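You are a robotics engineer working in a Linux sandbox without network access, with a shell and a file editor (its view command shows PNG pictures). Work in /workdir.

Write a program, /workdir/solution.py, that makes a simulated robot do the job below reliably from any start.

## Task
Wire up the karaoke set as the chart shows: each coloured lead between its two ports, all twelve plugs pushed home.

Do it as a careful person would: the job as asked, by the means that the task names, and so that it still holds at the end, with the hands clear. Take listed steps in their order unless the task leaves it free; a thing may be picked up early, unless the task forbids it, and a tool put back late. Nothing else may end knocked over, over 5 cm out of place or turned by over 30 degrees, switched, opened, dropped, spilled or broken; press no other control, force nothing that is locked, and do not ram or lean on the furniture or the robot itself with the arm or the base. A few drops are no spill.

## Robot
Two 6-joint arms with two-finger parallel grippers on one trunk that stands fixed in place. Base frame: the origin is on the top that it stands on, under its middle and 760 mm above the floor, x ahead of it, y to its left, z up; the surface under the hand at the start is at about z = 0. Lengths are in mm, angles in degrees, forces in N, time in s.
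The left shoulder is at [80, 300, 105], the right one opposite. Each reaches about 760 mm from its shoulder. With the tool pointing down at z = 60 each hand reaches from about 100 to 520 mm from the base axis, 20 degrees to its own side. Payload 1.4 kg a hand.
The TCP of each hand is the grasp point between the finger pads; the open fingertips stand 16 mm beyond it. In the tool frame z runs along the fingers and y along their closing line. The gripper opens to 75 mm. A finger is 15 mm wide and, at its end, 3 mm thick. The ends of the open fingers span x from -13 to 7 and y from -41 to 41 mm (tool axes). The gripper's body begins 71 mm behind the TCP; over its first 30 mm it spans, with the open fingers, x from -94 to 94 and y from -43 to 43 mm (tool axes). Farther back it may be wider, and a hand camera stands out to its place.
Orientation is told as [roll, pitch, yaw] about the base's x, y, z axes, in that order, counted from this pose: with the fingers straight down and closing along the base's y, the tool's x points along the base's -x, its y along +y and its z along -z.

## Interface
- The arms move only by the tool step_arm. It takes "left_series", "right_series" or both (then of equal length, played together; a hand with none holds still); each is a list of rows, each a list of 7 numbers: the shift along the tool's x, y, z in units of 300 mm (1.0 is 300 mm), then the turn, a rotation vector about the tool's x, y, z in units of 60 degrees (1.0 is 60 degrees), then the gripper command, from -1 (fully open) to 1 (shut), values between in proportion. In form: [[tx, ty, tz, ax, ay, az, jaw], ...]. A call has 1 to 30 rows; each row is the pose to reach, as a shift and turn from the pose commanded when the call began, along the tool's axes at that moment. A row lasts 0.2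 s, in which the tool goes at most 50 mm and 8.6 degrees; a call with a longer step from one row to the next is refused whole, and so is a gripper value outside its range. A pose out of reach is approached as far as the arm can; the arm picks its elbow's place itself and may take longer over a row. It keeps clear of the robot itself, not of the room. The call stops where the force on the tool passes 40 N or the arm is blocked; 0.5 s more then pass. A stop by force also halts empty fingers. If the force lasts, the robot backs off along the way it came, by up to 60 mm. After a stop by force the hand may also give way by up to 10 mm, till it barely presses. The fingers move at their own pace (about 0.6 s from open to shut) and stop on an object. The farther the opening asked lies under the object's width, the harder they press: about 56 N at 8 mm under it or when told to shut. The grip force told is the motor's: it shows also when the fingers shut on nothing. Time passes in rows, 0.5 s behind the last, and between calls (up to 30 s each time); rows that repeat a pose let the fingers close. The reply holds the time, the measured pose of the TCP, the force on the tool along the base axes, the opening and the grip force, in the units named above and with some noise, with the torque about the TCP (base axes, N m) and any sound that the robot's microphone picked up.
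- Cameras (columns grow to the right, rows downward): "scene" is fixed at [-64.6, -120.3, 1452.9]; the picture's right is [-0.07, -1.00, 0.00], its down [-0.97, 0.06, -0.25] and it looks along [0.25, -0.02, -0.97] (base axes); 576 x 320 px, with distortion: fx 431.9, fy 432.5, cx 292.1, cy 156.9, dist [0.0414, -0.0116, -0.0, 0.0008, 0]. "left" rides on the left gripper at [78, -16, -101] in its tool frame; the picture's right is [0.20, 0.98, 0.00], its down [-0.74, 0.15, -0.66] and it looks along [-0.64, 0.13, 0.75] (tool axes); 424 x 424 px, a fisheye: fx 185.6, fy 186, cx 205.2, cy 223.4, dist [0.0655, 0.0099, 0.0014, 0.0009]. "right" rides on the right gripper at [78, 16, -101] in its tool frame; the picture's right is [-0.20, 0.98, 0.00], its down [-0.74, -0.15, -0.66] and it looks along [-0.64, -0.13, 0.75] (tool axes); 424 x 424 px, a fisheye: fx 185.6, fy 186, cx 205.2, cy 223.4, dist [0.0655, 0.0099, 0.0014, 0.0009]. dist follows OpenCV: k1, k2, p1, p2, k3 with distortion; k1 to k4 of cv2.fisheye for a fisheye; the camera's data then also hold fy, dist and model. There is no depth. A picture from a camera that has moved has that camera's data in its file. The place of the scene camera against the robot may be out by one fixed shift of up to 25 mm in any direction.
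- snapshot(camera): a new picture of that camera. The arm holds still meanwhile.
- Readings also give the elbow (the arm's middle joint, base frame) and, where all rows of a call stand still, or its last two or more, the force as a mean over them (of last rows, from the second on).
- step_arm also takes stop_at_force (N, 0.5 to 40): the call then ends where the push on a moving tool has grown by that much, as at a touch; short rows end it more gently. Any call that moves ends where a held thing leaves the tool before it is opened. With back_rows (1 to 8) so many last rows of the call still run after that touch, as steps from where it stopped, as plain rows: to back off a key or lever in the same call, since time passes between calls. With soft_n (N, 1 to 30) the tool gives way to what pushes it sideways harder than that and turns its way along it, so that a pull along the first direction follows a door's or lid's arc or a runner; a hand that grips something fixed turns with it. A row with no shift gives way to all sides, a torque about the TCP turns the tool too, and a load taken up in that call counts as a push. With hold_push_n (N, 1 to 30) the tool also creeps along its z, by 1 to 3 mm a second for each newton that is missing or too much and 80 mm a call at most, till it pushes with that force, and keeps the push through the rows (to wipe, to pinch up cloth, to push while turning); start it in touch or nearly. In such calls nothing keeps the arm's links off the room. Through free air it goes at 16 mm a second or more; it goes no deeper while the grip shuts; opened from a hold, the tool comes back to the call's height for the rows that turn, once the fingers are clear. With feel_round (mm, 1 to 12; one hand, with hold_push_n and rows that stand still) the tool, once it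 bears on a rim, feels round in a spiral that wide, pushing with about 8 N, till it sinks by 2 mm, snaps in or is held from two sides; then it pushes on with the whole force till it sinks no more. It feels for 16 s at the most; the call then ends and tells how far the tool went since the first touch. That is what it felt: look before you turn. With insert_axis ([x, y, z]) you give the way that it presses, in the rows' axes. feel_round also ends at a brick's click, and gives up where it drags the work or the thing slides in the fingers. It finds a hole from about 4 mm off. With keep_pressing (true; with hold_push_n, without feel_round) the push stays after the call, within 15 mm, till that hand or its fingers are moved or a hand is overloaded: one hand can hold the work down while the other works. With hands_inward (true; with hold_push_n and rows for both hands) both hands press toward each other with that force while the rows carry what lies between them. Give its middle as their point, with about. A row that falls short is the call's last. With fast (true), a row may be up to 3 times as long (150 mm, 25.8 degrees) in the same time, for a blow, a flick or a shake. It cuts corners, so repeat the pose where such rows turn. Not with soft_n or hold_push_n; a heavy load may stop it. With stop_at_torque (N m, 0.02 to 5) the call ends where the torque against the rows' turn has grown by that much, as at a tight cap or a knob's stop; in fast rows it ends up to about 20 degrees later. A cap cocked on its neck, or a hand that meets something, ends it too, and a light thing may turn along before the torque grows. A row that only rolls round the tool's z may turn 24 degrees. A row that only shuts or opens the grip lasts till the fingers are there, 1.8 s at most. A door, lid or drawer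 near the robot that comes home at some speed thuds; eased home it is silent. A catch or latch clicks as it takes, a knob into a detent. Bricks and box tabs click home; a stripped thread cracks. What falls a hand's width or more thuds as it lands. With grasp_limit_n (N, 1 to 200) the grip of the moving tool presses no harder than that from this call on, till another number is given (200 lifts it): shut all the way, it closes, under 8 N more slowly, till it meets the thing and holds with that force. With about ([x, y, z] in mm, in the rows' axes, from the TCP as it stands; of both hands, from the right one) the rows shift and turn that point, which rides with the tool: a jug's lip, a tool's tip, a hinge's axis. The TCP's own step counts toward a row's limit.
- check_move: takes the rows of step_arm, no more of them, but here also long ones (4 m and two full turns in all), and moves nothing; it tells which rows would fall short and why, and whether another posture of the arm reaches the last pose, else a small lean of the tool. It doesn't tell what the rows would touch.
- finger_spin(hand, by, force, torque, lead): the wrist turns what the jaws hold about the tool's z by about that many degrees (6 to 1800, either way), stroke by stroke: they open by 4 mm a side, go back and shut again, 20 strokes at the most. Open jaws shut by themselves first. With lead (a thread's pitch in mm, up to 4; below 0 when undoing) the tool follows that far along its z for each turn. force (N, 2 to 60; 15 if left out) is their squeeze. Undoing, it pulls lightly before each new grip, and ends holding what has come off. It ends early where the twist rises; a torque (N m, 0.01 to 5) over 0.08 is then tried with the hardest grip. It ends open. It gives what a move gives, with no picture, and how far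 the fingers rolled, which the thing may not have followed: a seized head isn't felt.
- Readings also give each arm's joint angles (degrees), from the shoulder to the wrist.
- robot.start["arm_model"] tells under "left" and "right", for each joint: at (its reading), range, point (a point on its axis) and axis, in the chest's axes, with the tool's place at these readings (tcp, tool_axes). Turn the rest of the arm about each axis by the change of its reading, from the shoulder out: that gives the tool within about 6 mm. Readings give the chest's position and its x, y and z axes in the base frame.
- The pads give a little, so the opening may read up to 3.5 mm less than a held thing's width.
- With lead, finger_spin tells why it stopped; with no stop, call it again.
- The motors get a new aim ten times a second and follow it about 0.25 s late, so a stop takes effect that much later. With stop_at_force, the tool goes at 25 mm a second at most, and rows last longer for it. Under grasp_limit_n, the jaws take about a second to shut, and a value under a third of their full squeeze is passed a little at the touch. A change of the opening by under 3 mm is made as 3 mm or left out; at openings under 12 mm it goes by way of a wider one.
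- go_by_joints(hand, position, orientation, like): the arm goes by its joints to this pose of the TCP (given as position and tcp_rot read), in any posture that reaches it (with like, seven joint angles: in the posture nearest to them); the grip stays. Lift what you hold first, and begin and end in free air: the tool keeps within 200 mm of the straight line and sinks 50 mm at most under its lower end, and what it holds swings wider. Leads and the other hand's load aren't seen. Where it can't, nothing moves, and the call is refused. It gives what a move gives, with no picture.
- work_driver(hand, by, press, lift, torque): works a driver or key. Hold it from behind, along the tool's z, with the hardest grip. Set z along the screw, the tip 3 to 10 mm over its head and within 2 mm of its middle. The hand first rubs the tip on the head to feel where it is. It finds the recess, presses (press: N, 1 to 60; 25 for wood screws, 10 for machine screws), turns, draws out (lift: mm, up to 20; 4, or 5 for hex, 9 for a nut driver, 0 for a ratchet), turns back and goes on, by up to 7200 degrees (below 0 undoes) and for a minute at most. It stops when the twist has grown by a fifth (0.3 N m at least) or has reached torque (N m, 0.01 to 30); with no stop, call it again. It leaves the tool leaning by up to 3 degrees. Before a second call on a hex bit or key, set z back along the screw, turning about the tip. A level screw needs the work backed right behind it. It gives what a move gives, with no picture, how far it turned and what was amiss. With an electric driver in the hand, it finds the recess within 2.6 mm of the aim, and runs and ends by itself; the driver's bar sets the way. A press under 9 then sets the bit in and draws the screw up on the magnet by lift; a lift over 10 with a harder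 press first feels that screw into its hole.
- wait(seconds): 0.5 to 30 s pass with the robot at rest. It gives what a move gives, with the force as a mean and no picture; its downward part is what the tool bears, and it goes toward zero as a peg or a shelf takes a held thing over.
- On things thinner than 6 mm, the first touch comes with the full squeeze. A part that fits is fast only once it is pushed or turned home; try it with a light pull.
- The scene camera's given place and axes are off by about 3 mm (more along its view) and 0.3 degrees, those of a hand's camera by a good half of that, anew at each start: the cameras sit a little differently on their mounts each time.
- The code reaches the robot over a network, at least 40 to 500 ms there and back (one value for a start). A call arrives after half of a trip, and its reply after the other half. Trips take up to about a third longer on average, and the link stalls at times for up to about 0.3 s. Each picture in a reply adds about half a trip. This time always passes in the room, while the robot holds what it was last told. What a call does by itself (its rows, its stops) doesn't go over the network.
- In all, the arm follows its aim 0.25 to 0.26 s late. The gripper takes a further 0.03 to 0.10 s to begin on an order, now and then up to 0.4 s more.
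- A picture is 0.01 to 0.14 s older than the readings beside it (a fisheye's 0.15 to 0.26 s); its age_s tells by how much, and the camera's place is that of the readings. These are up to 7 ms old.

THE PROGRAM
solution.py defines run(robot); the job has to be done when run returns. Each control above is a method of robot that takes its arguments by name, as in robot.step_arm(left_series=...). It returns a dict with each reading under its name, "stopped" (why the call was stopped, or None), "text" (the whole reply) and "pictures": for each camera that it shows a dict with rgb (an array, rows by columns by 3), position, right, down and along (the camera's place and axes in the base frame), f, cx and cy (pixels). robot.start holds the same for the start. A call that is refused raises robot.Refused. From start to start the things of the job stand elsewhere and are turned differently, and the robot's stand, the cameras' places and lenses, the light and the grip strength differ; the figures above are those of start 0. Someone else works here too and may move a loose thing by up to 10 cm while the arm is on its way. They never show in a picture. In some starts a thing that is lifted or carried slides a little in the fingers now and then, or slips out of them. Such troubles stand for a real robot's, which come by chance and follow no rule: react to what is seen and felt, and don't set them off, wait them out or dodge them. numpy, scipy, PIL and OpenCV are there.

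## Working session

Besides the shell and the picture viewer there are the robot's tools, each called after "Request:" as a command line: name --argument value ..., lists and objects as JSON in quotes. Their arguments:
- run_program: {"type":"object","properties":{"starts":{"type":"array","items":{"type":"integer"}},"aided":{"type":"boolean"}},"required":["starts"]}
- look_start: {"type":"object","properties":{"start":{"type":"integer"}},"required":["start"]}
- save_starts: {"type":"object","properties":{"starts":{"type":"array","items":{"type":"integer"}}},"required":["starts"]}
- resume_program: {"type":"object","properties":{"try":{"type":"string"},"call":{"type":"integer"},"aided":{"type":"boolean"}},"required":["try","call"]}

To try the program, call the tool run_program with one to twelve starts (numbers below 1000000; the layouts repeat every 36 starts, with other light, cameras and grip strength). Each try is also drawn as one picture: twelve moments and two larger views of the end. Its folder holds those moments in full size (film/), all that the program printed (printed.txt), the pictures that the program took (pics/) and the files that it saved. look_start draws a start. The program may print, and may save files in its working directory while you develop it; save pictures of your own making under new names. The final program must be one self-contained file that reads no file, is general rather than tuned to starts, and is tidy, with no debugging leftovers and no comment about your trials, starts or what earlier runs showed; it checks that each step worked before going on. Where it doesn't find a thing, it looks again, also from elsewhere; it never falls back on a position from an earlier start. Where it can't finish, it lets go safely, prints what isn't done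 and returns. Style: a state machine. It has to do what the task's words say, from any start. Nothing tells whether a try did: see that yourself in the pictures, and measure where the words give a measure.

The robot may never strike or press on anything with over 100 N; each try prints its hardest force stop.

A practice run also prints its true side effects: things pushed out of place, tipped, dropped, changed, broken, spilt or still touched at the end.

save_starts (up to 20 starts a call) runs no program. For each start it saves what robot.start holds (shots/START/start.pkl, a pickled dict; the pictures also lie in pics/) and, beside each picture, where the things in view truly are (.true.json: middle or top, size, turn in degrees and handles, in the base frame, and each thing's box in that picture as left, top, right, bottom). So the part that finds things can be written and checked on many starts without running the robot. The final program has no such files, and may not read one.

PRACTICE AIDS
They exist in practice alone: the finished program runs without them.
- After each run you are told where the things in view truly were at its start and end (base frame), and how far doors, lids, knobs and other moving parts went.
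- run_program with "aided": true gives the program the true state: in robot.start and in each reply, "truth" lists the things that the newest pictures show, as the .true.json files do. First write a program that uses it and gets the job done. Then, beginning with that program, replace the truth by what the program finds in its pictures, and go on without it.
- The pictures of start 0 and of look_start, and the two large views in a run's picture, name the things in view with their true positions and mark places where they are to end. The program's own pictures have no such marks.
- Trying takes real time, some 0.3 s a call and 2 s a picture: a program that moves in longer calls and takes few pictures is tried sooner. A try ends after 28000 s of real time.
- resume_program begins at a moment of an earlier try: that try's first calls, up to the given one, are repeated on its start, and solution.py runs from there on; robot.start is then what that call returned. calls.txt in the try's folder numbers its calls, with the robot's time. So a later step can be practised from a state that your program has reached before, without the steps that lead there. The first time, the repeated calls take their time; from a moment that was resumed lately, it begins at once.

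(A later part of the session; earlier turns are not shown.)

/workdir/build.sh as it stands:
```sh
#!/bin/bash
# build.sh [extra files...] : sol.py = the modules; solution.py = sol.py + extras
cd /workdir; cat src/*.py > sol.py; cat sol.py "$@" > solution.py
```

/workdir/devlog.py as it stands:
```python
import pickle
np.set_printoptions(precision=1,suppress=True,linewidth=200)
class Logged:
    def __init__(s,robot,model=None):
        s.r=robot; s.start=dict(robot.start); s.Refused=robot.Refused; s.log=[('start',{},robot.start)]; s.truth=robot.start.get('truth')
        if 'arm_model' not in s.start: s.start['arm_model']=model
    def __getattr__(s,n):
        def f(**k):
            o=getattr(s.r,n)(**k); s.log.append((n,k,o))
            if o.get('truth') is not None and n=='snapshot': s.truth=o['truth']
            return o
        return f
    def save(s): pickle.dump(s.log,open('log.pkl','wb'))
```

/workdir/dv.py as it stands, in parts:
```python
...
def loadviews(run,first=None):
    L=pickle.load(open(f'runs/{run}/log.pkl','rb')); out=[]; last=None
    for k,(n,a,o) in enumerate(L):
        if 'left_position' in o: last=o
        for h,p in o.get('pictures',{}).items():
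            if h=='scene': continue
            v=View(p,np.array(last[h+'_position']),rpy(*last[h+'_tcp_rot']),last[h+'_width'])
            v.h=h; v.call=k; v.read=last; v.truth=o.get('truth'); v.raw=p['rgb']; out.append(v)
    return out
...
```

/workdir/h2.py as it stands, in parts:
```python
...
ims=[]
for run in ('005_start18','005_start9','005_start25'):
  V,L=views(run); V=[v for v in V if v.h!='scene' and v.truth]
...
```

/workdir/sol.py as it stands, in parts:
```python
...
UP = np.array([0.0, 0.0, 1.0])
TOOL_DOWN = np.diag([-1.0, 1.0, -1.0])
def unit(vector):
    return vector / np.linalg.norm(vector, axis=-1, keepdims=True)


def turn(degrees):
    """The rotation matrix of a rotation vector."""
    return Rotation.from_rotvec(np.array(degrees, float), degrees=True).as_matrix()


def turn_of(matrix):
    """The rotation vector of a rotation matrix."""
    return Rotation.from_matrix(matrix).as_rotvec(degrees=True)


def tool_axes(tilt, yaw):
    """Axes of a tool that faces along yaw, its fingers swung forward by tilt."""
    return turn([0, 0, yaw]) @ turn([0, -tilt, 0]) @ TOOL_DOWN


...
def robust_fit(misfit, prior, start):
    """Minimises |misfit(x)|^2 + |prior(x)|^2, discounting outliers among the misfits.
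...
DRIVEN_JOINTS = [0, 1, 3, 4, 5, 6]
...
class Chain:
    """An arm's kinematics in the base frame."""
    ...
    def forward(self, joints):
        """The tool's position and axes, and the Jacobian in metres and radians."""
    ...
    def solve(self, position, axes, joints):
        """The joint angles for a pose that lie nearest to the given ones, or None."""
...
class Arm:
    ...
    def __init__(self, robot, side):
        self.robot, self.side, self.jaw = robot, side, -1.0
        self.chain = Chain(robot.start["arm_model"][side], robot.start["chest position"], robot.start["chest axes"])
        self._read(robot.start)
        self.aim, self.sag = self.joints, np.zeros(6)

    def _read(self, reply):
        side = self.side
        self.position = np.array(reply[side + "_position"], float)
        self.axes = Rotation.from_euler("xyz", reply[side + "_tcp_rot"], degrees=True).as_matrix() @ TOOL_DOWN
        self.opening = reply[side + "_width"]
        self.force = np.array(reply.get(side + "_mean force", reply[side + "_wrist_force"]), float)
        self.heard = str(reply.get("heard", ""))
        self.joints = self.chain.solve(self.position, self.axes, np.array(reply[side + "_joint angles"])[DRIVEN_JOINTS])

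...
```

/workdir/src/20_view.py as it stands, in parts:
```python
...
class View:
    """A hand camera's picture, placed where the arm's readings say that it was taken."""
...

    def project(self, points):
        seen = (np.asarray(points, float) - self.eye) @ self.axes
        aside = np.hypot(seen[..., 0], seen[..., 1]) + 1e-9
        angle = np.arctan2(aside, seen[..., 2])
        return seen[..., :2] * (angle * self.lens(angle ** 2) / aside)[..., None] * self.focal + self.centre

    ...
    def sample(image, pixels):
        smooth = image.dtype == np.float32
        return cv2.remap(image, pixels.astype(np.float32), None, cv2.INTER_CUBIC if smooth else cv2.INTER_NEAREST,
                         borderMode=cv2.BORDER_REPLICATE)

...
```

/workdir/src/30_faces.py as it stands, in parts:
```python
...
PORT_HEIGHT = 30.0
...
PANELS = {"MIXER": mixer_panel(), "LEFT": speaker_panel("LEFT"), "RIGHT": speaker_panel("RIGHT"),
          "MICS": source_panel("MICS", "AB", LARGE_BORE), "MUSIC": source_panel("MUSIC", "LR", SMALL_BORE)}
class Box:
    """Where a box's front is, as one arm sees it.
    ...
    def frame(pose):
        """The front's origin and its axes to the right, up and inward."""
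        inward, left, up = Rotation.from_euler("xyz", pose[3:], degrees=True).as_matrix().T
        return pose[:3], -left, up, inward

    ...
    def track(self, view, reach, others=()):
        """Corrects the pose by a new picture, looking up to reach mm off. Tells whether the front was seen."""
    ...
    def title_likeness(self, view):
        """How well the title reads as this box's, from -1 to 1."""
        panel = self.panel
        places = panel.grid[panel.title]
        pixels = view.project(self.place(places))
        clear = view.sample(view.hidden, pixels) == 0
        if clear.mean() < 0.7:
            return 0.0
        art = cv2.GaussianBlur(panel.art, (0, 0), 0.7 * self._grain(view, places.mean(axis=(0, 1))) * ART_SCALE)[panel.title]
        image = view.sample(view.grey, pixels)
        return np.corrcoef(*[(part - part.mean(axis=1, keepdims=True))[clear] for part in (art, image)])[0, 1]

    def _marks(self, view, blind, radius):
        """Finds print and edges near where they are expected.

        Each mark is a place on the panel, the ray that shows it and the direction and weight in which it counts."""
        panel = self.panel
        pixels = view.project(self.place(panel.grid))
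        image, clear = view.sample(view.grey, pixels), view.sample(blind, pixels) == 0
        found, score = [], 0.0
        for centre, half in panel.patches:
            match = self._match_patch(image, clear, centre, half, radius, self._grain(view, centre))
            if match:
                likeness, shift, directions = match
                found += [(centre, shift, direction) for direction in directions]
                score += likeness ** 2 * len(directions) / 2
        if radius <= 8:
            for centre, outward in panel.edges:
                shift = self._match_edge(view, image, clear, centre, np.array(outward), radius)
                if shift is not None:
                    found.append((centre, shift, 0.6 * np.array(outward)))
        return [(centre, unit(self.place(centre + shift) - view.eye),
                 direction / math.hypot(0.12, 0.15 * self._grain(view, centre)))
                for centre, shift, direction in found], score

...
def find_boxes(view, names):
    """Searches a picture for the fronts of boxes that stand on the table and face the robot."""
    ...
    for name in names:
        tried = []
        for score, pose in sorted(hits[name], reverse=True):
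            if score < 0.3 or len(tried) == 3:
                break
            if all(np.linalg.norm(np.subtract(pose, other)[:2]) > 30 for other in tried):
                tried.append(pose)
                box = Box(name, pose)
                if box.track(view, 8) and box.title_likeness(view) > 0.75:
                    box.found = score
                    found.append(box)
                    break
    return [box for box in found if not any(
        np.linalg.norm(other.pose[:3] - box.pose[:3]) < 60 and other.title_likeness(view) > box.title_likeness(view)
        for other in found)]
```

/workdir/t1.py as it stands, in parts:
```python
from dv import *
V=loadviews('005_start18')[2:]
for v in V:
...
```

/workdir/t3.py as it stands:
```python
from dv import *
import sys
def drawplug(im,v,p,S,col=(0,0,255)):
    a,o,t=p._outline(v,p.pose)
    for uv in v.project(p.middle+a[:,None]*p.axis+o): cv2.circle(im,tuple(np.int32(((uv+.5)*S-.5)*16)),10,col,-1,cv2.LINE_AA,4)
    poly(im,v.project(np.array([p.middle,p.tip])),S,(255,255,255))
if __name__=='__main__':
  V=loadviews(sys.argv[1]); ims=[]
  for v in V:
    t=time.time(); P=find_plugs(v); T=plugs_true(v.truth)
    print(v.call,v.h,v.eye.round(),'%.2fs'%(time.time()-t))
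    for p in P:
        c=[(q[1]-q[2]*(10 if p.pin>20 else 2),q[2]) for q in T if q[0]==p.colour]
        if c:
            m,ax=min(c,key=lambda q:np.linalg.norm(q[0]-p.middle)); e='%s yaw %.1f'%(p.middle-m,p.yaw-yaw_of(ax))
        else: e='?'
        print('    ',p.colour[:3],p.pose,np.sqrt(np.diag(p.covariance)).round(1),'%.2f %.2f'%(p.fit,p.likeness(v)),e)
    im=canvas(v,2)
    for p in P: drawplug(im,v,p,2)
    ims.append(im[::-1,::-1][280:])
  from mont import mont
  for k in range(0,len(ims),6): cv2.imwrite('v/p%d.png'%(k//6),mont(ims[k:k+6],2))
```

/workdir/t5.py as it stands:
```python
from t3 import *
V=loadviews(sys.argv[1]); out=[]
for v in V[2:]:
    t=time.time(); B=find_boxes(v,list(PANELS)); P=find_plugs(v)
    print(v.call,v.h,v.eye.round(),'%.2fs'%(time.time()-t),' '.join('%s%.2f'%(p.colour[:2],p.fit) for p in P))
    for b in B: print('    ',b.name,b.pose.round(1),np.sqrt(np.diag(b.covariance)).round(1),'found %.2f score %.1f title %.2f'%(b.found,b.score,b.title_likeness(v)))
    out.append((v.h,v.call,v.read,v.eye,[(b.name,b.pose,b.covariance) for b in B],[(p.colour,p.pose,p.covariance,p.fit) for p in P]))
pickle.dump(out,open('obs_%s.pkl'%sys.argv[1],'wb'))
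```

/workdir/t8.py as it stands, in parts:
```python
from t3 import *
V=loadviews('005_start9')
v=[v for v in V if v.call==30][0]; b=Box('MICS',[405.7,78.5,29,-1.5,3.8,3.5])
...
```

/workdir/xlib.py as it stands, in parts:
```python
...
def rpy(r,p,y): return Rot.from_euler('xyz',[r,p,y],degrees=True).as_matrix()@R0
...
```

View /workdir/v/o0.png

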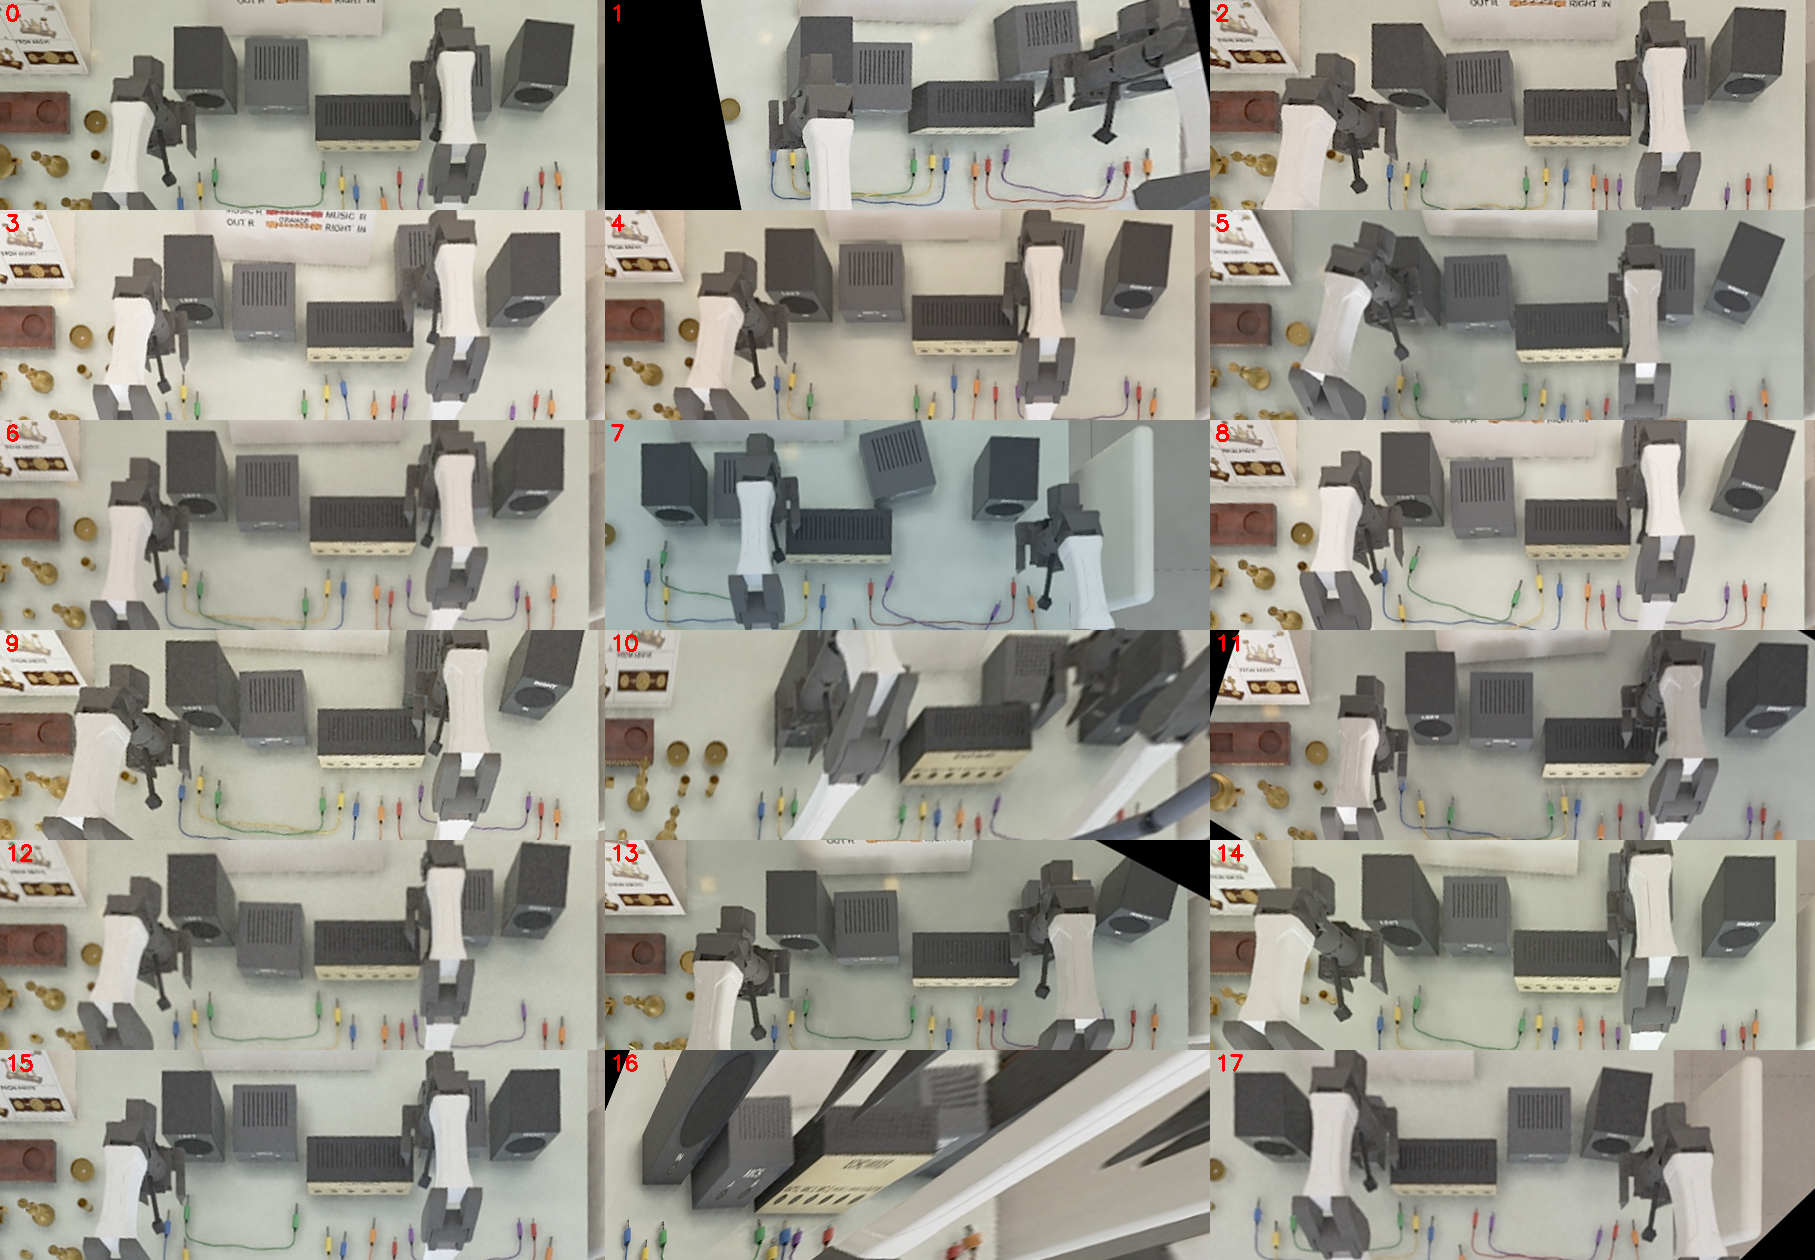

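```bash
cd /workdir && python3 - <<'EOF'
s=open('src/30_faces.py').read()
s=s.replace('''        if radius <= 8:
            for centre, outward in panel.edges:
                shift''','''        for centre, outward in panel.edges:
            if radius <= (4 if outward == (0, -1) else 8):
                shift''')
s=s.replace('''        image = view.sample(view.grey, pixels)
        return np.corrcoef(*[(part - part.mean(axis=1, keepdims=True))[clear] for part in (art, image)])[0, 1]''','''        image = view.sample(view.grey, pixels)
        parts = [part / (cv2.blur(part, (41, 81)) + 1e-3) for part in (art, image)]
        return np.corrcoef(*[(part - part.mean(axis=1, keepdims=True))[clear] for part in parts])[0, 1]''')
s=s.replace("if box.track(view, 8) and box.title_likeness(view) > 0.75:","if box.track(view, 8) and (box.score > 10.5 or box.title_likeness(view) > 0.75):")
open('src/30_faces.py','w').write(s)
EOF
./build.sh; (python3 t5.py 005_start9 > v/t9.txt; python3 t5.py 005_start18 > v/t18.txt) & python3 t5.py 005_start25 > v/t25.txt; wait; grep -h MUSIC v/t9.txt v/t18.txt v/t25.txt | cut -c1-150; grep -h -E "LEFT|RIGHT" v/t18.txt v/t25.txt | cut -c1-150
cat > c1.py <<'EOF'
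from dv import *
import sys
from scipy.optimize import least_squares
def load(run,h):
    st=pickle.load(open(f'runs/{run}/log.pkl','rb'))[0][2]; ch=Chain(st['arm_model'][h],st['chest position'],st['chest axes']); O=[]
    for hh,call,rd,eye,B,P in pickle.load(open(f'obs_{run}.pkl','rb')):
        if hh!=h: continue
        p,R=np.array(rd[h+'_position']),rpy(*rd[h+'_tcp_rot']); q=ch.solve(p,R,np.array(rd[h+'_joint angles'])[DRIVEN_JOINTS])
        for n,pose,C in B: O.append((n,q,p,R,pose,C,call))
    return ch,O
def corr(ch,q,x,mode):
    d=np.zeros(6); 
    if 'j' in mode: d=d+x[:6]
    p,R,J=ch.forward(q+d)
    if 't' in mode: p=p+R@x[6:9]; R=R@turn(x[9:12])
    if 'g' in mode:
        g=J.T@np.r_[0,0,-1,np.cross(-0.1*R[:,2],[0,0,-1])]; p,R2,_=ch.forward(q+d+x[12:18]*g*np.array([0,3,3,10,10,10])); 
        if 't' in mode: p=p+R2@x[6:9]; R2=R2@turn(x[9:12])
        R=R2
    return p,R
for run in ('005_start9','005_start18','005_start25'):
  for h in ('left','right'):
    ch,O=load(run,h); names=sorted({o[0] for o in O})
    for mode in ('','j','t','jt','jtg'):
        def res(x,raw=False):
            r=[]
            for n,q,p,R,pose,C,call in O:
                p1,R1=corr(ch,q,x,mode); D=R1@R.T; b=x[18+3*names.index(n):][:3]
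                pos=p+D.T@(np.array([b[0],b[1],30])-p1); ang=Rotation.from_matrix(D.T@turn([0,0,b[2]])).as_euler('xyz',degrees=True)
                e=pose-np.r_[pos,ang]; r.append(e if raw else np.linalg.solve(np.linalg.cholesky(2*C+np.diag([.7,.7,.7,.2,.2,.2])**2),e))
            return np.array(r) if raw else np.r_[np.concatenate(r),x[:6]/3,x[6:9]/5,x[9:12]/3,x[12:18]/2]
        x0=np.r_[np.zeros(18),np.concatenate([[o[4][[0,1,5]] for o in O if o[0]==n][0] for n in names])]
        s=least_squares(res,x0,loss='soft_l1',f_scale=2); e=res(s.x,True)
        print(run,h,len(O),mode.ljust(3),'cost %.0f'%s.cost,'med|e|',np.median(abs(e),0),s.x[:6] if 'j' in mode else '',s.x[6:12] if 't' in mode else '',s.x[12:18] if 'g' in mode else '')
        if mode in('j','jt'): print('          ',' '.join('%s%s'%(n,s.x[18+3*i:][:3].round(1)) for i,n in enumerate(names)))
EOF
python3 c1.py
```

```text
     MUSIC [ 522.5 -290.9   39.9   -3.2   -1.5    2.1] [2.6 0.4 1.5 0.6 0.8 1.2] found 0.78 score 4.2 title 0.90
     MUSIC [ 503.4 -300.4   33.8   -5.     0.5    1.6] [1.  0.3 0.4 0.3 0.9 0.9] found 0.70 score 6.2 title 0.94
     MUSIC [ 492.7 -306.9   19.9   -5.7    0.8    1.4] [1.1 0.7 0.5 0.3 0.7 0.7] found 0.82 score 5.9 title 0.92
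     MUSIC [ 480.5 -313.    13.5   -6.    -2.3    0.7] [1.  1.  0.4 0.2 0.5 0.3] found 0.56 score 6.1 title 0.93
     MUSIC [ 485.9 -315.7   12.7   -6.5   -1.1    1.2] [1.2 1.2 0.6 0.3 0.6 0.4] found 0.55 score 6.0 title 0.92
     MUSIC [ 484.3 -311.9    8.8   -6.2   -1.1    2.7] [1.6 1.9 0.8 0.3 0.7 0.5] found 0.41 score 6.1 title 0.94
     MUSIC [ 482.3 -295.9   17.7   -4.2   -0.8    2.5] [2.1 2.1 1.6 0.5 0.7 0.6] found 0.81 score 5.3 title 0.89
     MUSIC [ 512.9 -305.8   32.5   -5.4   -1.2    2.4] [1.9 0.6 1.4 0.6 0.7 0.9] found 0.78 score 5.7 title 0.92
     MUSIC [ 463.9 -420.7   30.5    0.8    1.    -0. ] [2.2 2.  1.3 0.3 0.7 0.5] found 0.70 score 5.4 title 0.90
     MUSIC [ 448.7 -409.5   35.9    0.9   -0.3    2.5] [1.6 1.5 0.5 0.3 0.7 0.4] found 0.69 score 5.1 title 0.93
     MUSIC [ 457.  -427.8   31.4   -1.2    0.9    0.7] [0.9 0.2 0.6 0.4 0.6 0.7] found 0.83 score 6.2 title 0.90
     MUSIC [ 458.2 -427.6   30.4   -1.7   -0.3    2.4] [2.4 0.3 0.9 0.6 1.5 1.5] found 0.67 score 3.3 title 0.88
     MUSIC [ 459.6 -427.9   28.9   -1.3   -2.6    0.6] [1.4 0.5 0.6 0.3 0.9 0.6] found 0.66 score 4.4 title 0.88
     MUSIC [ 455.4 -429.5   27.5   -2.    -0.7    0. ] [1.1 0.4 0.5 0.2 0.7 0.5] found 0.81 score 6.3 title 0.94
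     MUSIC [ 452.3 -429.3   25.8   -2.3   -1.2   -0. ] [0.7 0.7 0.3 0.2 0.5 0.3] found 0.79 score 6.2 title 0.93
     MUSIC [ 448.6 -433.6   27.5   -2.1   -0.7   -1.5] [0.9 0.7 0.4 0.2 0.4 0.3] found 0.80 score 6.2 title 0.91
     MUSIC [ 445.4 -436.8   26.7   -3.1    0.2   -1.7] [1.2 1.2 0.6 0.3 0.4 0.3] found 0.81 score 6.3 title 0.93
     MUSIC [ 451.8 -425.3   24.4   -1.9    0.4   -0.4] [2.4 1.8 1.8 0.4 0.7 0.6] found 0.62 score 5.4 title 0.89
     MUSIC [ 459.3 -429.5   30.8   -1.9    0.2    0.1] [0.9 0.2 0.7 0.4 0.4 0.5] found 0.85 score 6.3 title 0.91
     MUSIC [438.7 -74.8  29.7   0.1  -0.3  -0.7] [1.2 1.  1.  0.3 0.4 0.3] found 0.87 score 6.1 title 0.89
     MUSIC [440.  -66.1  20.7   0.9   3.    2.2] [1.5 1.3 1.  0.3 0.5 0.4] found 0.73 score 6.1 title 0.91
     MUSIC [438.4 -73.6  28.3   0.3   0.2  -0.3] [0.9 0.7 0.6 0.3 0.4 0.3] found 0.87 score 6.1 title 0.91
     MUSIC [437.8 -64.8  20.9   0.7   3.4   2.5] [1.3 1.  0.5 0.2 0.5 0.4] found 0.75 score 6.3 title 0.91
     MUSIC [436.3 -75.5  29.8   0.1   1.5  -0.9] [0.8 0.6 0.3 0.2 0.5 0.3] found 0.87 score 6.1 title 0.92
     MUSIC [436.7 -74.5  29.6   0.1   1.1  -1.1] [0.7 0.5 0.2 0.2 0.4 0.3] found 0.88 score 6.1 title 0.94
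     MUSIC [439.5 -74.5  29.5   0.6   0.5  -0.4] [0.7 0.5 0.4 0.2 0.4 0.3] found 0.88 score 6.1 title 0.92
     MUSIC [438.2 -63.7  21.3   0.4   3.2   3.1] [1.2 0.9 0.4 0.3 0.7 0.5] found 0.79 score 6.1 title 0.91
     MUSIC [439.  -72.9  28.7   0.3   1.2  -0.6] [0.8 0.4 0.5 0.2 0.5 0.4] found 0.86 score 6.2 title 0.94
     MUSIC [436.4 -64.8  21.7   1.1   3.    2.1] [1.4 1.  0.9 0.3 0.6 0.4] found 0.87 score 6.1 title 0.93
     MUSIC [437.8 -77.6  30.7   0.    0.2  -1. ] [1.  1.  0.5 0.3 0.4 0.3] found 0.87 score 6.1 title 0.92
     MUSIC [438.1 -72.9  27.7   0.5   4.4  -0.1] [0.5 0.1 0.2 0.2 0.8 0.5] found 0.78 score 6.0 title 0.95
     MUSIC [439.1 -72.5  28.    1.    1.9   0.7] [0.4 0.1 0.2 0.2 0.5 0.4] found 0.82 score 6.4 title 0.95
     MUSIC [438.4 -74.9  29.1   0.    2.   -1.7] [0.6 0.2 0.2 0.2 0.6 0.4] found 0.78 score 6.2 title 0.94
     MUSIC [436.6 -72.6  27.9   1.2   1.    0.8] [0.5 0.2 0.3 0.2 0.5 0.4] found 0.70 score 5.3 title 0.94
     MUSIC [438.2 -73.5  26.9   1.1   0.6   0.1] [1.1 0.2 0.8 0.4 0.5 0.5] found 0.89 score 6.1 title 0.91
     MUSIC [434.5 -79.   30.6  -0.3   0.6  -2. ] [1.3 1.  0.4 0.2 0.6 0.4] found 0.85 score 6.0 title 0.91
     MUSIC [440.5 -71.9  28.4   0.1   0.5  -0.6] [1.1 0.5 1.  0.4 0.4 0.4] found 0.87 score 6.1 title 0.90
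     RIGHT [ 470.2 -576.9   35.8    0.    -1.    -9.4] [0.7 0.8 0.4 0.4 0.4 0.3] found 0.76 score 8.6 title 0.89
     LEFT [441.  178.8  31.   -0.8  -1.5  -1.5] [0.4 0.2 0.3 0.1 0.3 0.4] found 0.59 score 7.5 title 0.91
     RIGHT [ 469.6 -573.    32.    -0.3   -1.4  -10.9] [1.  1.3 0.4 0.5 0.6 0.5] found 0.58 score 6.3 title 0.92
     RIGHT [ 465.8 -575.6   36.3    0.    -0.9  -10.7] [0.7 0.8 0.2 0.3 0.4 0.3] found 0.84 score 8.6 title 0.91
     LEFT [441.6 180.8  32.2  -0.5  -1.3  -1.6] [0.3 0.2 0.1 0.1 0.3 0.4] found 0.59 score 7.7 title 0.90
     RIGHT [ 465.9 -577.8   37.4    0.3   -0.4  -10.3] [0.7 0.8 0.2 0.3 0.4 0.4] found 0.70 score 8.4 title 0.89
     LEFT [443.8 176.2  30.9  -1.2  -0.7  -1.1] [0.6 0.3 0.5 0.2 0.3 0.4] found 0.72 score 8.8 title 0.90
     LEFT [424.7 534.6  17.9  -1.1   2.6   0.8] [0.6 0.7 0.4 0.3 0.3 0.2] found 0.62 score 7.5 title 0.89
     RIGHT [ 463.  -231.    27.7    0.2   -0.9  -10. ] [0.5 0.2 0.3 0.2 0.4 0.6] found 0.54 score 7.2 title 0.84
     LEFT [427.2 542.1  16.9  -0.4   3.3   2.9] [0.7 0.9 0.2 0.4 0.4 0.3] found 0.50 score 7.8 title 0.85
     LEFT [426.9 541.8  16.8  -0.6   3.1   2.4] [0.6 0.8 0.2 0.4 0.3 0.3] found 0.52 score 8.2 title 0.90
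     RIGHT [ 464.4 -231.4   28.3    0.4   -0.9  -10.1] [0.3 0.2 0.1 0.1 0.3 0.5] found 0.74 score 8.4 title 0.91
     RIGHT [ 464.8 -221.1   19.2   -0.1    2.4   -9.2] [0.8 0.9 0.4 0.3 0.5 0.4] found 0.69 score 7.6 title 0.85
     LEFT [437.2 529.   24.8  -2.2   1.3   1.6] [0.3 0.1 0.1 0.1 0.3 0.4] found 0.54 score 6.7 title 0.86
     RIGHT [ 465.6 -229.4   27.2    0.5   -0.3  -10.1] [0.5 0.2 0.3 0.1 0.3 0.5] found 0.70 score 8.6 title 0.82
005_start9 left 18     cost 299 med|e| [1.51 1.39 2.15 1.47 1.17 0.4 ]   
005_start9 left 18 j   cost 76 med|e| [0.77 1.33 0.46 0.34 0.76 0.26] [-0.   -0.28  0.18  0.18  0.83 -1.38]  
           LEFT[435.9 235.7   0.1] MICS[405.8  83.8   2.5] MIXER[ 358.9 -148.1    0.5]
005_start9 left 18 t   cost 56 med|e| [0.82 0.76 0.45 0.23 0.77 0.33]  [-2.3   1.63  1.15 -0.75 -0.67  1.92] 
005_start9 left 18 jt  cost 49 med|e| [0.71 0.67 0.37 0.23 0.66 0.28] [ 0.    0.14  0.02  0.49  0.41 -1.07] [-3.09  2.83  0.42 -0.37 -1.01  0.3 ] 
           LEFT[439.  237.5   0.1] MICS[408.2  85.7   2.5] MIXER[ 361.6 -145.3    0.5]
005_start9 left 18 jtg cost 45 med|e| [0.93 0.53 0.47 0.19 0.57 0.28] [ 0.   -0.84  0.45  0.56  0.78 -1.17] [-3.56  4.4   2.68 -0.16 -0.69  0.06] [-0.    0.88 -0.59  0.84  0.15 -0.14]
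005_start9 right 25     cost 1627 med|e| [5.7  6.92 7.22 2.5  1.99 1.99]   
005_start9 right 25 j   cost 122 med|e| [0.75 0.81 0.87 0.42 0.82 0.28] [-0.   -0.92  0.74  3.23 -0.86  5.19]  
           MICS[390.   86.8   1.9] MIXER[ 343.5 -144.9    0.6] MUSIC[ 494.  -295.4   -1.8] RIGHT[ 473.9 -512.2  -11.3]
005_start9 right 25 t   cost 907 med|e| [2.36 5.64 5.58 1.7  0.8  1.23]  [ 5.1   7.5   0.31 -0.3   1.99  4.8 ] 
005_start9 right 25 jt  cost 95 med|e| [0.89 1.19 0.68 0.27 0.81 0.44] [ 0.   -0.28  0.65  3.14 -0.48  2.99] [ 2.04  1.57 -2.05 -0.49 -0.7   2.42] 
           MICS[390.3  86.5   1.9] MIXER[ 342.8 -145.7    0.5] MUSIC[ 492.4 -296.4   -2.1] RIGHT[ 472.2 -514.2  -12. ]
005_start9 right 25 jtg cost 91 med|e| [0.82 1.29 0.61 0.25 0.7  0.39] [-0.   -0.75  0.91  3.32 -0.59  3.08] [ 1.68  1.87 -0.47 -0.36 -0.6   2.38] [ 0.    0.54 -0.58  0.63  0.92  0.73]
005_start18 left 19     cost 242 med|e| [1.2  2.14 3.28 0.76 0.65 0.29]   
005_start18 left 19 j   cost 107 med|e| [0.86 0.56 0.65 0.43 1.15 0.3 ] [ 0.    0.72 -0.93  1.78  0.31  0.85]  
           LEFT[436.9 183.7  -0.6] MICS[420.5  29.1  -0.2] MIXER[ 356.1 -200.6   -0. ]
005_start18 left 19 t   cost 142 med|e| [1.28 1.56 0.71 0.55 0.66 0.35]  [ 3.27 -5.95  0.17 -0.87 -0.02 -0.13] 
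005_start18 left 19 jt  cost 59 med|e| [0.87 0.78 0.62 0.16 0.61 0.28] [-0.    1.01 -0.71  1.85 -0.42  0.92] [-1.26 -3.85 -1.83 -0.46 -1.41  0.08] 
           LEFT[436.9 178.5  -0.6] MICS[419.4  24.2  -0.4] MIXER[ 355.6 -204.2   -0.1]
005_start18 left 19 jtg cost 54 med|e| [0.85 0.94 0.5  0.21 0.58 0.27] [-0.    0.17  0.51  1.92 -0.17  0.75] [-1.22 -2.4   0.48 -0.31 -1.09 -0.16] [-0.    0.62 -1.65  1.28  1.24  0.02]
005_start18 right 27     cost 463 med|e| [1.98 2.46 2.68 0.83 0.64 0.89]   
005_start18 right 27 j   cost 149 med|e| [1.24 0.75 0.97 0.42 0.83 0.39] [ 0.   -0.92  0.66  1.34 -0.02  0.67]  
           MICS[412.8  30.2  -0.9] MIXER[ 350.6 -199.6    0.3] MUSIC[ 448.9 -422.2   -0.4] RIGHT[ 455.  -578.   -10.9]
005_start18 right 27 t   cost 379 med|e| [1.97 1.56 1.96 0.93 0.57 0.28]  [0.13 1.98 1.43 0.39 0.2  1.71] 
005_start18 right 27 jt  cost 118 med|e| [1.32 1.04 0.98 0.29 0.59 0.37] [-0.   -0.    0.09  1.66  0.05  0.52] [-0.79  0.73  0.14 -0.15 -1.03  0.32] 
           MICS[415.9  31.   -0.9] MIXER[ 353.1 -199.1    0.3] MUSIC[ 451.4 -421.9   -0.7] RIGHT[ 456.9 -578.1  -11.2]
005_start18 right 27 jtg cost 114 med|e| [1.25 0.82 1.08 0.27 0.52 0.35] [ 0.   -0.63  1.41  1.74 -0.11  0.43] [-0.34  1.35  1.02 -0.05 -0.89  0.29] [ 0.    0.53 -1.66  0.83  0.86  0.37]
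005_start25 left 29     cost 971 med|e| [2.94 3.76 6.84 0.69 3.03 1.15]   
005_start25 left 29 j   cost 159 med|e| [0.54 0.87 1.16 0.33 0.95 0.4 ] [-0.   -0.75  0.31 -1.91  0.46 -1.35]  
           LEFT[441.4 538.1   0.8] MICS[441.9 378.1   0.2] MIXER[364.3 153.8   0.3] MUSIC[445.2 -71.6   0.9] RIGHT[ 468.5 -229.2  -10.6]
005_start25 left 29 t   cost 420 med|e| [1.15 1.41 2.03 1.06 0.62 0.35]  [-3.09  2.74 -0.95  0.27 -2.58  1.91] 
005_start25 left 29 jt  cost 102 med|e| [0.77 0.97 0.7  0.2  0.43 0.34] [ 0.    0.09 -0.22 -1.68  0.28 -0.92] [-2.34  2.08  1.33 -0.14 -1.16  0.34] 
           LEFT[446.5 540.1   1.1] MICS[447.7 379.5   0.3] MIXER[368.8 154.6   0.4] MUSIC[449.4 -70.5   0.9] RIGHT[ 473.4 -228.4  -10.5]
005_start25 left 29 jtg cost 101 med|e| [0.75 0.93 0.64 0.21 0.42 0.34] [-0.   -0.15  0.56 -1.67  0.22 -1.32] [-1.69  1.52  1.56 -0.17 -1.13 -0.02] [ 0.    0.2  -1.01  0.44  0.14 -0.55]
005_start25 right 18     cost 100 med|e| [0.97 1.03 1.48 0.3  0.77 0.23]   
005_start25 right 18 j   cost 62 med|e| [1.02 0.63 0.47 0.26 0.81 0.31] [-0.   -0.3  -0.21  0.68  0.28 -0.08]  
           MIXER[357.4 148.8  -0.2] MUSIC[437.1 -76.   -0.6] RIGHT[ 462.2 -233.   -10.2]
005_start25 right 18 t   cost 60 med|e| [0.83 0.84 0.49 0.35 0.73 0.26]  [-2.    3.37 -0.8   0.26 -0.24 -0.45] 
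005_start25 right 18 jt  cost 51 med|e| [1.13 0.5  0.53 0.24 0.7  0.31] [ 0.   -0.11 -0.23  0.77 -0.03  0.32] [-1.39  2.81  0.01  0.26 -0.57 -0.43] 
           MIXER[358.2 151.9  -0.1] MUSIC[438.  -72.3  -0.5] RIGHT[ 463.6 -229.1  -10.1]
005_start25 right 18 jtg cost 48 med|e| [0.68 0.45 0.49 0.25 0.69 0.31] [ 0.   -0.53 -0.3   0.86  0.12  0.17] [-2.27  1.48  2.4   0.2  -0.4  -0.22] [-0.    0.36 -0.2   0.84  0.24 -0.21]
```

```bash
cd /workdir && python3 - <<'EOF'
s=open('src/20_view.py').read()
s=s.replace('''    def project(self, points):''','''    def shift(self, position, axes):
        """Places the picture anew, given a better pose of the tool."""
        swing = axes @ self.tool_axes.T
        self.eye, self.axes = position + swing @ (self.eye - self.tool_position), swing @ self.axes
        self.tool_position, self.tool_axes = position, axes

    def project(self, points):''')
open('src/20_view.py','w').write(s)
EOF
cat > src/50_arm.py <<'EOF'
# ---------------------------------------------------------------- the arms

DRIVEN_JOINTS = [0, 1, 3, 4, 5, 6]
JOINT_STIFFNESS = np.array([80.0, 80, 80, 10, 10, 10])  # N m per radian
DEAD_BAND = np.array([0.15, 0.33, -0.32, 0.55, 0.27, 0.2])  # degrees that friction lets each joint trail
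WIGGLE = [4 * DEAD_BAND * (-1) ** row * (1 - row / 12) for row in range(12)] + [0 * DEAD_BAND] * 3
FULL_OPENING = 75.0
MOST_ROWS = 30


class Trouble(Exception):
    """A step did not work out."""


class Chain:
    """An arm's kinematics in the base frame. The offsets are what its joints truly stand beyond their readings."""

    def __init__(self, model, chest_position, chest_axes):
        def pick(name):
            return np.array(model[name], float)[DRIVEN_JOINTS]

        chest_axes = np.array(chest_axes, float)
        self.rest, self.offsets = pick("at"), np.zeros(6)
        self.pivots, self.hinges = pick("point") @ chest_axes + chest_position, unit(pick("axis") @ chest_axes)
        self.position = np.array(model["tcp"]) @ chest_axes + chest_position
        self.axes = Rotation.from_matrix((np.array(model["tool_axes"]) @ chest_axes).T).as_matrix()

    def forward(self, joints):
        """The tool's position and axes, and the Jacobian in metres and radians."""
        rotation, shift, hinges, pivots = np.eye(3), np.zeros(3), [], []
        for hinge, pivot, angle in zip(self.hinges, self.pivots, np.radians(joints + self.offsets - self.rest)):
            hinges.append(rotation @ hinge)
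            pivots.append(rotation @ pivot + shift)
            rotation = rotation @ cv2.Rodrigues(hinge * angle)[0]
            shift = pivots[-1] - rotation @ pivot
        position = rotation @ self.position + shift
        return position, rotation @ self.axes, np.hstack([np.cross(hinges, position - pivots) / 1000, hinges]).T

    def solve(self, position, axes, joints):
        """The joint angles for a pose that lie nearest to the given ones, or None."""
        for _ in range(30):
            reached, turned, jacobian = self.forward(joints)
            miss = np.concatenate([(position - reached) / 1000, np.radians(turn_of(axes @ turned.T))])
            if np.linalg.norm(miss) < 1e-5:
                return joints
            step = np.degrees(np.linalg.lstsq(jacobian, miss, rcond=1e-4)[0])
            joints = joints + step * min(1.0, 25 / np.abs(step).max())
        return None

    def give(self, joints, force, point):
        """How far the aim has to lie beyond the joints for the tool to exert a force at a point."""
        position, _, jacobian = self.forward(joints)
        return np.degrees(jacobian.T @ np.concatenate([force, np.cross(point - position, force) / 1000]) / JOINT_STIFFNESS)


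class Arm:
    """One arm. Its joints are soft, so it keeps apart where it is and where it has been told to be (its aim)."""

    def __init__(self, robot, side):
        self.robot, self.side, self.jaw = robot, side, -1.0
        self.outward = 1 if side == "left" else -1
        self.as_read = Chain(robot.start["arm_model"][side], robot.start["chest position"], robot.start["chest axes"])
        self.chain = copy.copy(self.as_read)
        self._read(robot.start)
        self.aim, self.sag = self.joints, np.zeros(6)

    @property
    def position(self):
        return self.chain.forward(self.joints)[0]

    @property
    def axes(self):
        return self.chain.forward(self.joints)[1]

    def _read(self, reply):
        side = self.side
        position = np.array(reply[side + "_position"], float)
        axes = Rotation.from_euler("xyz", reply[side + "_tcp_rot"], degrees=True).as_matrix() @ TOOL_DOWN
        self.joints = self.as_read.solve(position, axes, np.array(reply[side + "_joint angles"])[DRIVEN_JOINTS])
        self.opening = reply[side + "_width"]
        self.force = np.array(reply.get(side + "_mean force", reply[side + "_wrist_force"]), float)
        self.heard = str(reply.get("heard", ""))

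    def _series(self, aims):
        position, axes, _ = self.as_read.forward(self.aim)
        return {self.side + "_series": [
            [*map(float, (there - position) @ axes / 300), *map(float, turn_of(axes.T @ turned) / 60), self.jaw]
            for there, turned, _ in map(self.as_read.forward, aims)]}

    def follow(self, aims, **options):
        """Plays joint aims, one a row."""
        for first in range(0, len(aims), MOST_ROWS):
            part = aims[first:first + MOST_ROWS]
            reply = self.robot.step_arm(**self._series(part), **options)
            self._read(reply)
            self.aim = part[-1]
            if reply["stopped"] or "out of reach" in reply["text"]:
                self.aim, self.sag = self.joints, np.zeros(6)
                raise Trouble(f"the {self.side} arm was stopped: {reply['stopped'] or 'out of reach'}")

    def _line(self, start, end, pace):
        """Joint aims along a straight line of the tool, pace mm apart."""
        (here, axes, _), (there, turned, _) = self.chain.forward(start), self.chain.forward(end)
        swing = turn_of(turned @ axes.T)
        count = max(1, math.ceil(np.linalg.norm(there - here) / pace), math.ceil(np.linalg.norm(swing) / 7))
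        aims = [start]
        for share in np.arange(1, count + 1) / count:
            aims.append(self._solve(here + share * (there - here), turn(share * swing) @ axes, aims[-1]))
        return aims[1:]

    def _solve(self, position, axes, near):
        joints = self.chain.solve(position, axes, near)
        if joints is None:
            raise Trouble(f"the {self.side} arm cannot reach {np.round(position)}")
        return joints

    def move(self, *poses, pace=35, exact=False):
        """Goes through poses in free air. To end exactly, a dying wiggle frees the joints from their friction."""
        aims, joints = [self.aim], self.joints
        for position, axes in poses:
            joints = self._solve(position, axes, joints)
            aims += self._line(aims[-1], joints + self.sag, pace)
        self.follow(aims[1:] + [aims[-1] + wiggle for wiggle in (WIGGLE if exact else WIGGLE[-2:])])
        if exact:
            self.sag = self.aim - self.joints

    def press(self, position, axes, force, point, wiggle=1.0):
        """Makes for a nearby pose and, once there, exerts a force at a point."""
        joints = self._solve(position, axes, self.joints)
        aim = joints + self.sag + self.chain.give(joints, force, point)
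        self.follow(self._line(self.aim, aim, 8) + [aim + wiggle * offset for offset in WIGGLE])

    def relax(self):
        self.press(self.position, self.axes, np.zeros(3), self.position, wiggle=0.5)

    def grip(self, opening):
        self.jaw = float(np.clip(1 - 2 * opening / FULL_OPENING, -1, 1))
        self.follow([self.aim])

    def look(self):
        picture = self.robot.snapshot(camera=self.side)["pictures"][self.side]
        view = View(picture, *self.as_read.forward(self.joints)[:2], self.opening)
        view.shift(self.position, self.axes)
        view.arm, view.joints = self, self.joints
        return view


def calibrate(arms, sightings):
    """Finds the joints' offsets from (view, box) pairs: a box stands level and in one place, however it is seen.

    Returns the boxes by name."""
    firsts = {box.name: box.pose[[0, 1, 5]] for _, box in sightings}
    weights = [np.linalg.inv(np.linalg.cholesky(2 * box.covariance + np.diag([0.8] * 3 + [0.3, 0.5, 0.3]) ** 2))
               for _, box in sightings]

    def places(x):
        return dict(zip(firsts, x[6 * len(arms):].reshape(-1, 3)))

    def misfit(x):
        for arm, offsets in zip(arms, x[:6 * len(arms)].reshape(-1, 6)):
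            arm.chain.offsets = offsets
        errors = []
        for (view, box), weight in zip(sightings, weights):
            position, axes, _ = view.arm.chain.forward(view.joints)
            back, (*place, yaw) = view.tool_axes @ axes.T, places(x)[box.name]
            origin = view.tool_position + back @ ([*place, PORT_HEIGHT] - position)
            angles = Rotation.from_matrix(back @ turn([0, 0, yaw])).as_euler("xyz", degrees=True)
            errors.append(weight @ (box.pose - [*origin, *angles]))
        return np.concatenate(errors)

    start = np.concatenate([arm.chain.offsets for arm in arms] + list(firsts.values()))
    spread = np.tile([1.0, 1, 1, 2.5, 2.5, 2.5], len(arms))
    fit, _, rest = robust_fit(misfit, lambda x: x[:len(spread)] / spread, start)
    return {name: Box(name, [x, y, PORT_HEIGHT, 0, 0, yaw]) for name, (x, y, yaw) in places(fit).items()}


EOF
cat > e23.py <<'EOF'
def run(robot):
    r=Logged(robot); arms=[Arm(r,'left'),Arm(r,'right')]; S=[]; V=[]
    try:
        for a in arms: a.move((a.position+60*UP,a.axes),(np.array([290,300*a.outward,200]),tool_axes(44,0)))
        for a in arms:
            for y in (300,130,-20,470):
                if y==470 and not any(b.pose[1]*a.outward>380 for v,b in S): continue
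                for x,z,t in ((290,200,44),(280,140,18)):
                    if y<0 and t<30: continue
                    a.move((np.array([x,y*a.outward,z]),tool_axes(t,0))); v=a.look(); V.append(v); S+=[(v,b) for b in find_boxes(v,list(PANELS))]
            a.move((np.array([290,300*a.outward,200]),tool_axes(44,0)))
        B=calibrate(arms,S); print(len(S),arms[0].chain.offsets,arms[1].chain.offsets)
        print(' '.join('%s(%.0f,%.0f,%.1f)x%d'%(n,*b.pose[[0,1,5]],sum(c.name==n for v,c in S)) for n,b in sorted(B.items(),key=lambda k:-k[1].pose[1])))
    finally: r.save()
EOF
./build.sh devlog.py e23.py
```

```text
(no output)
```

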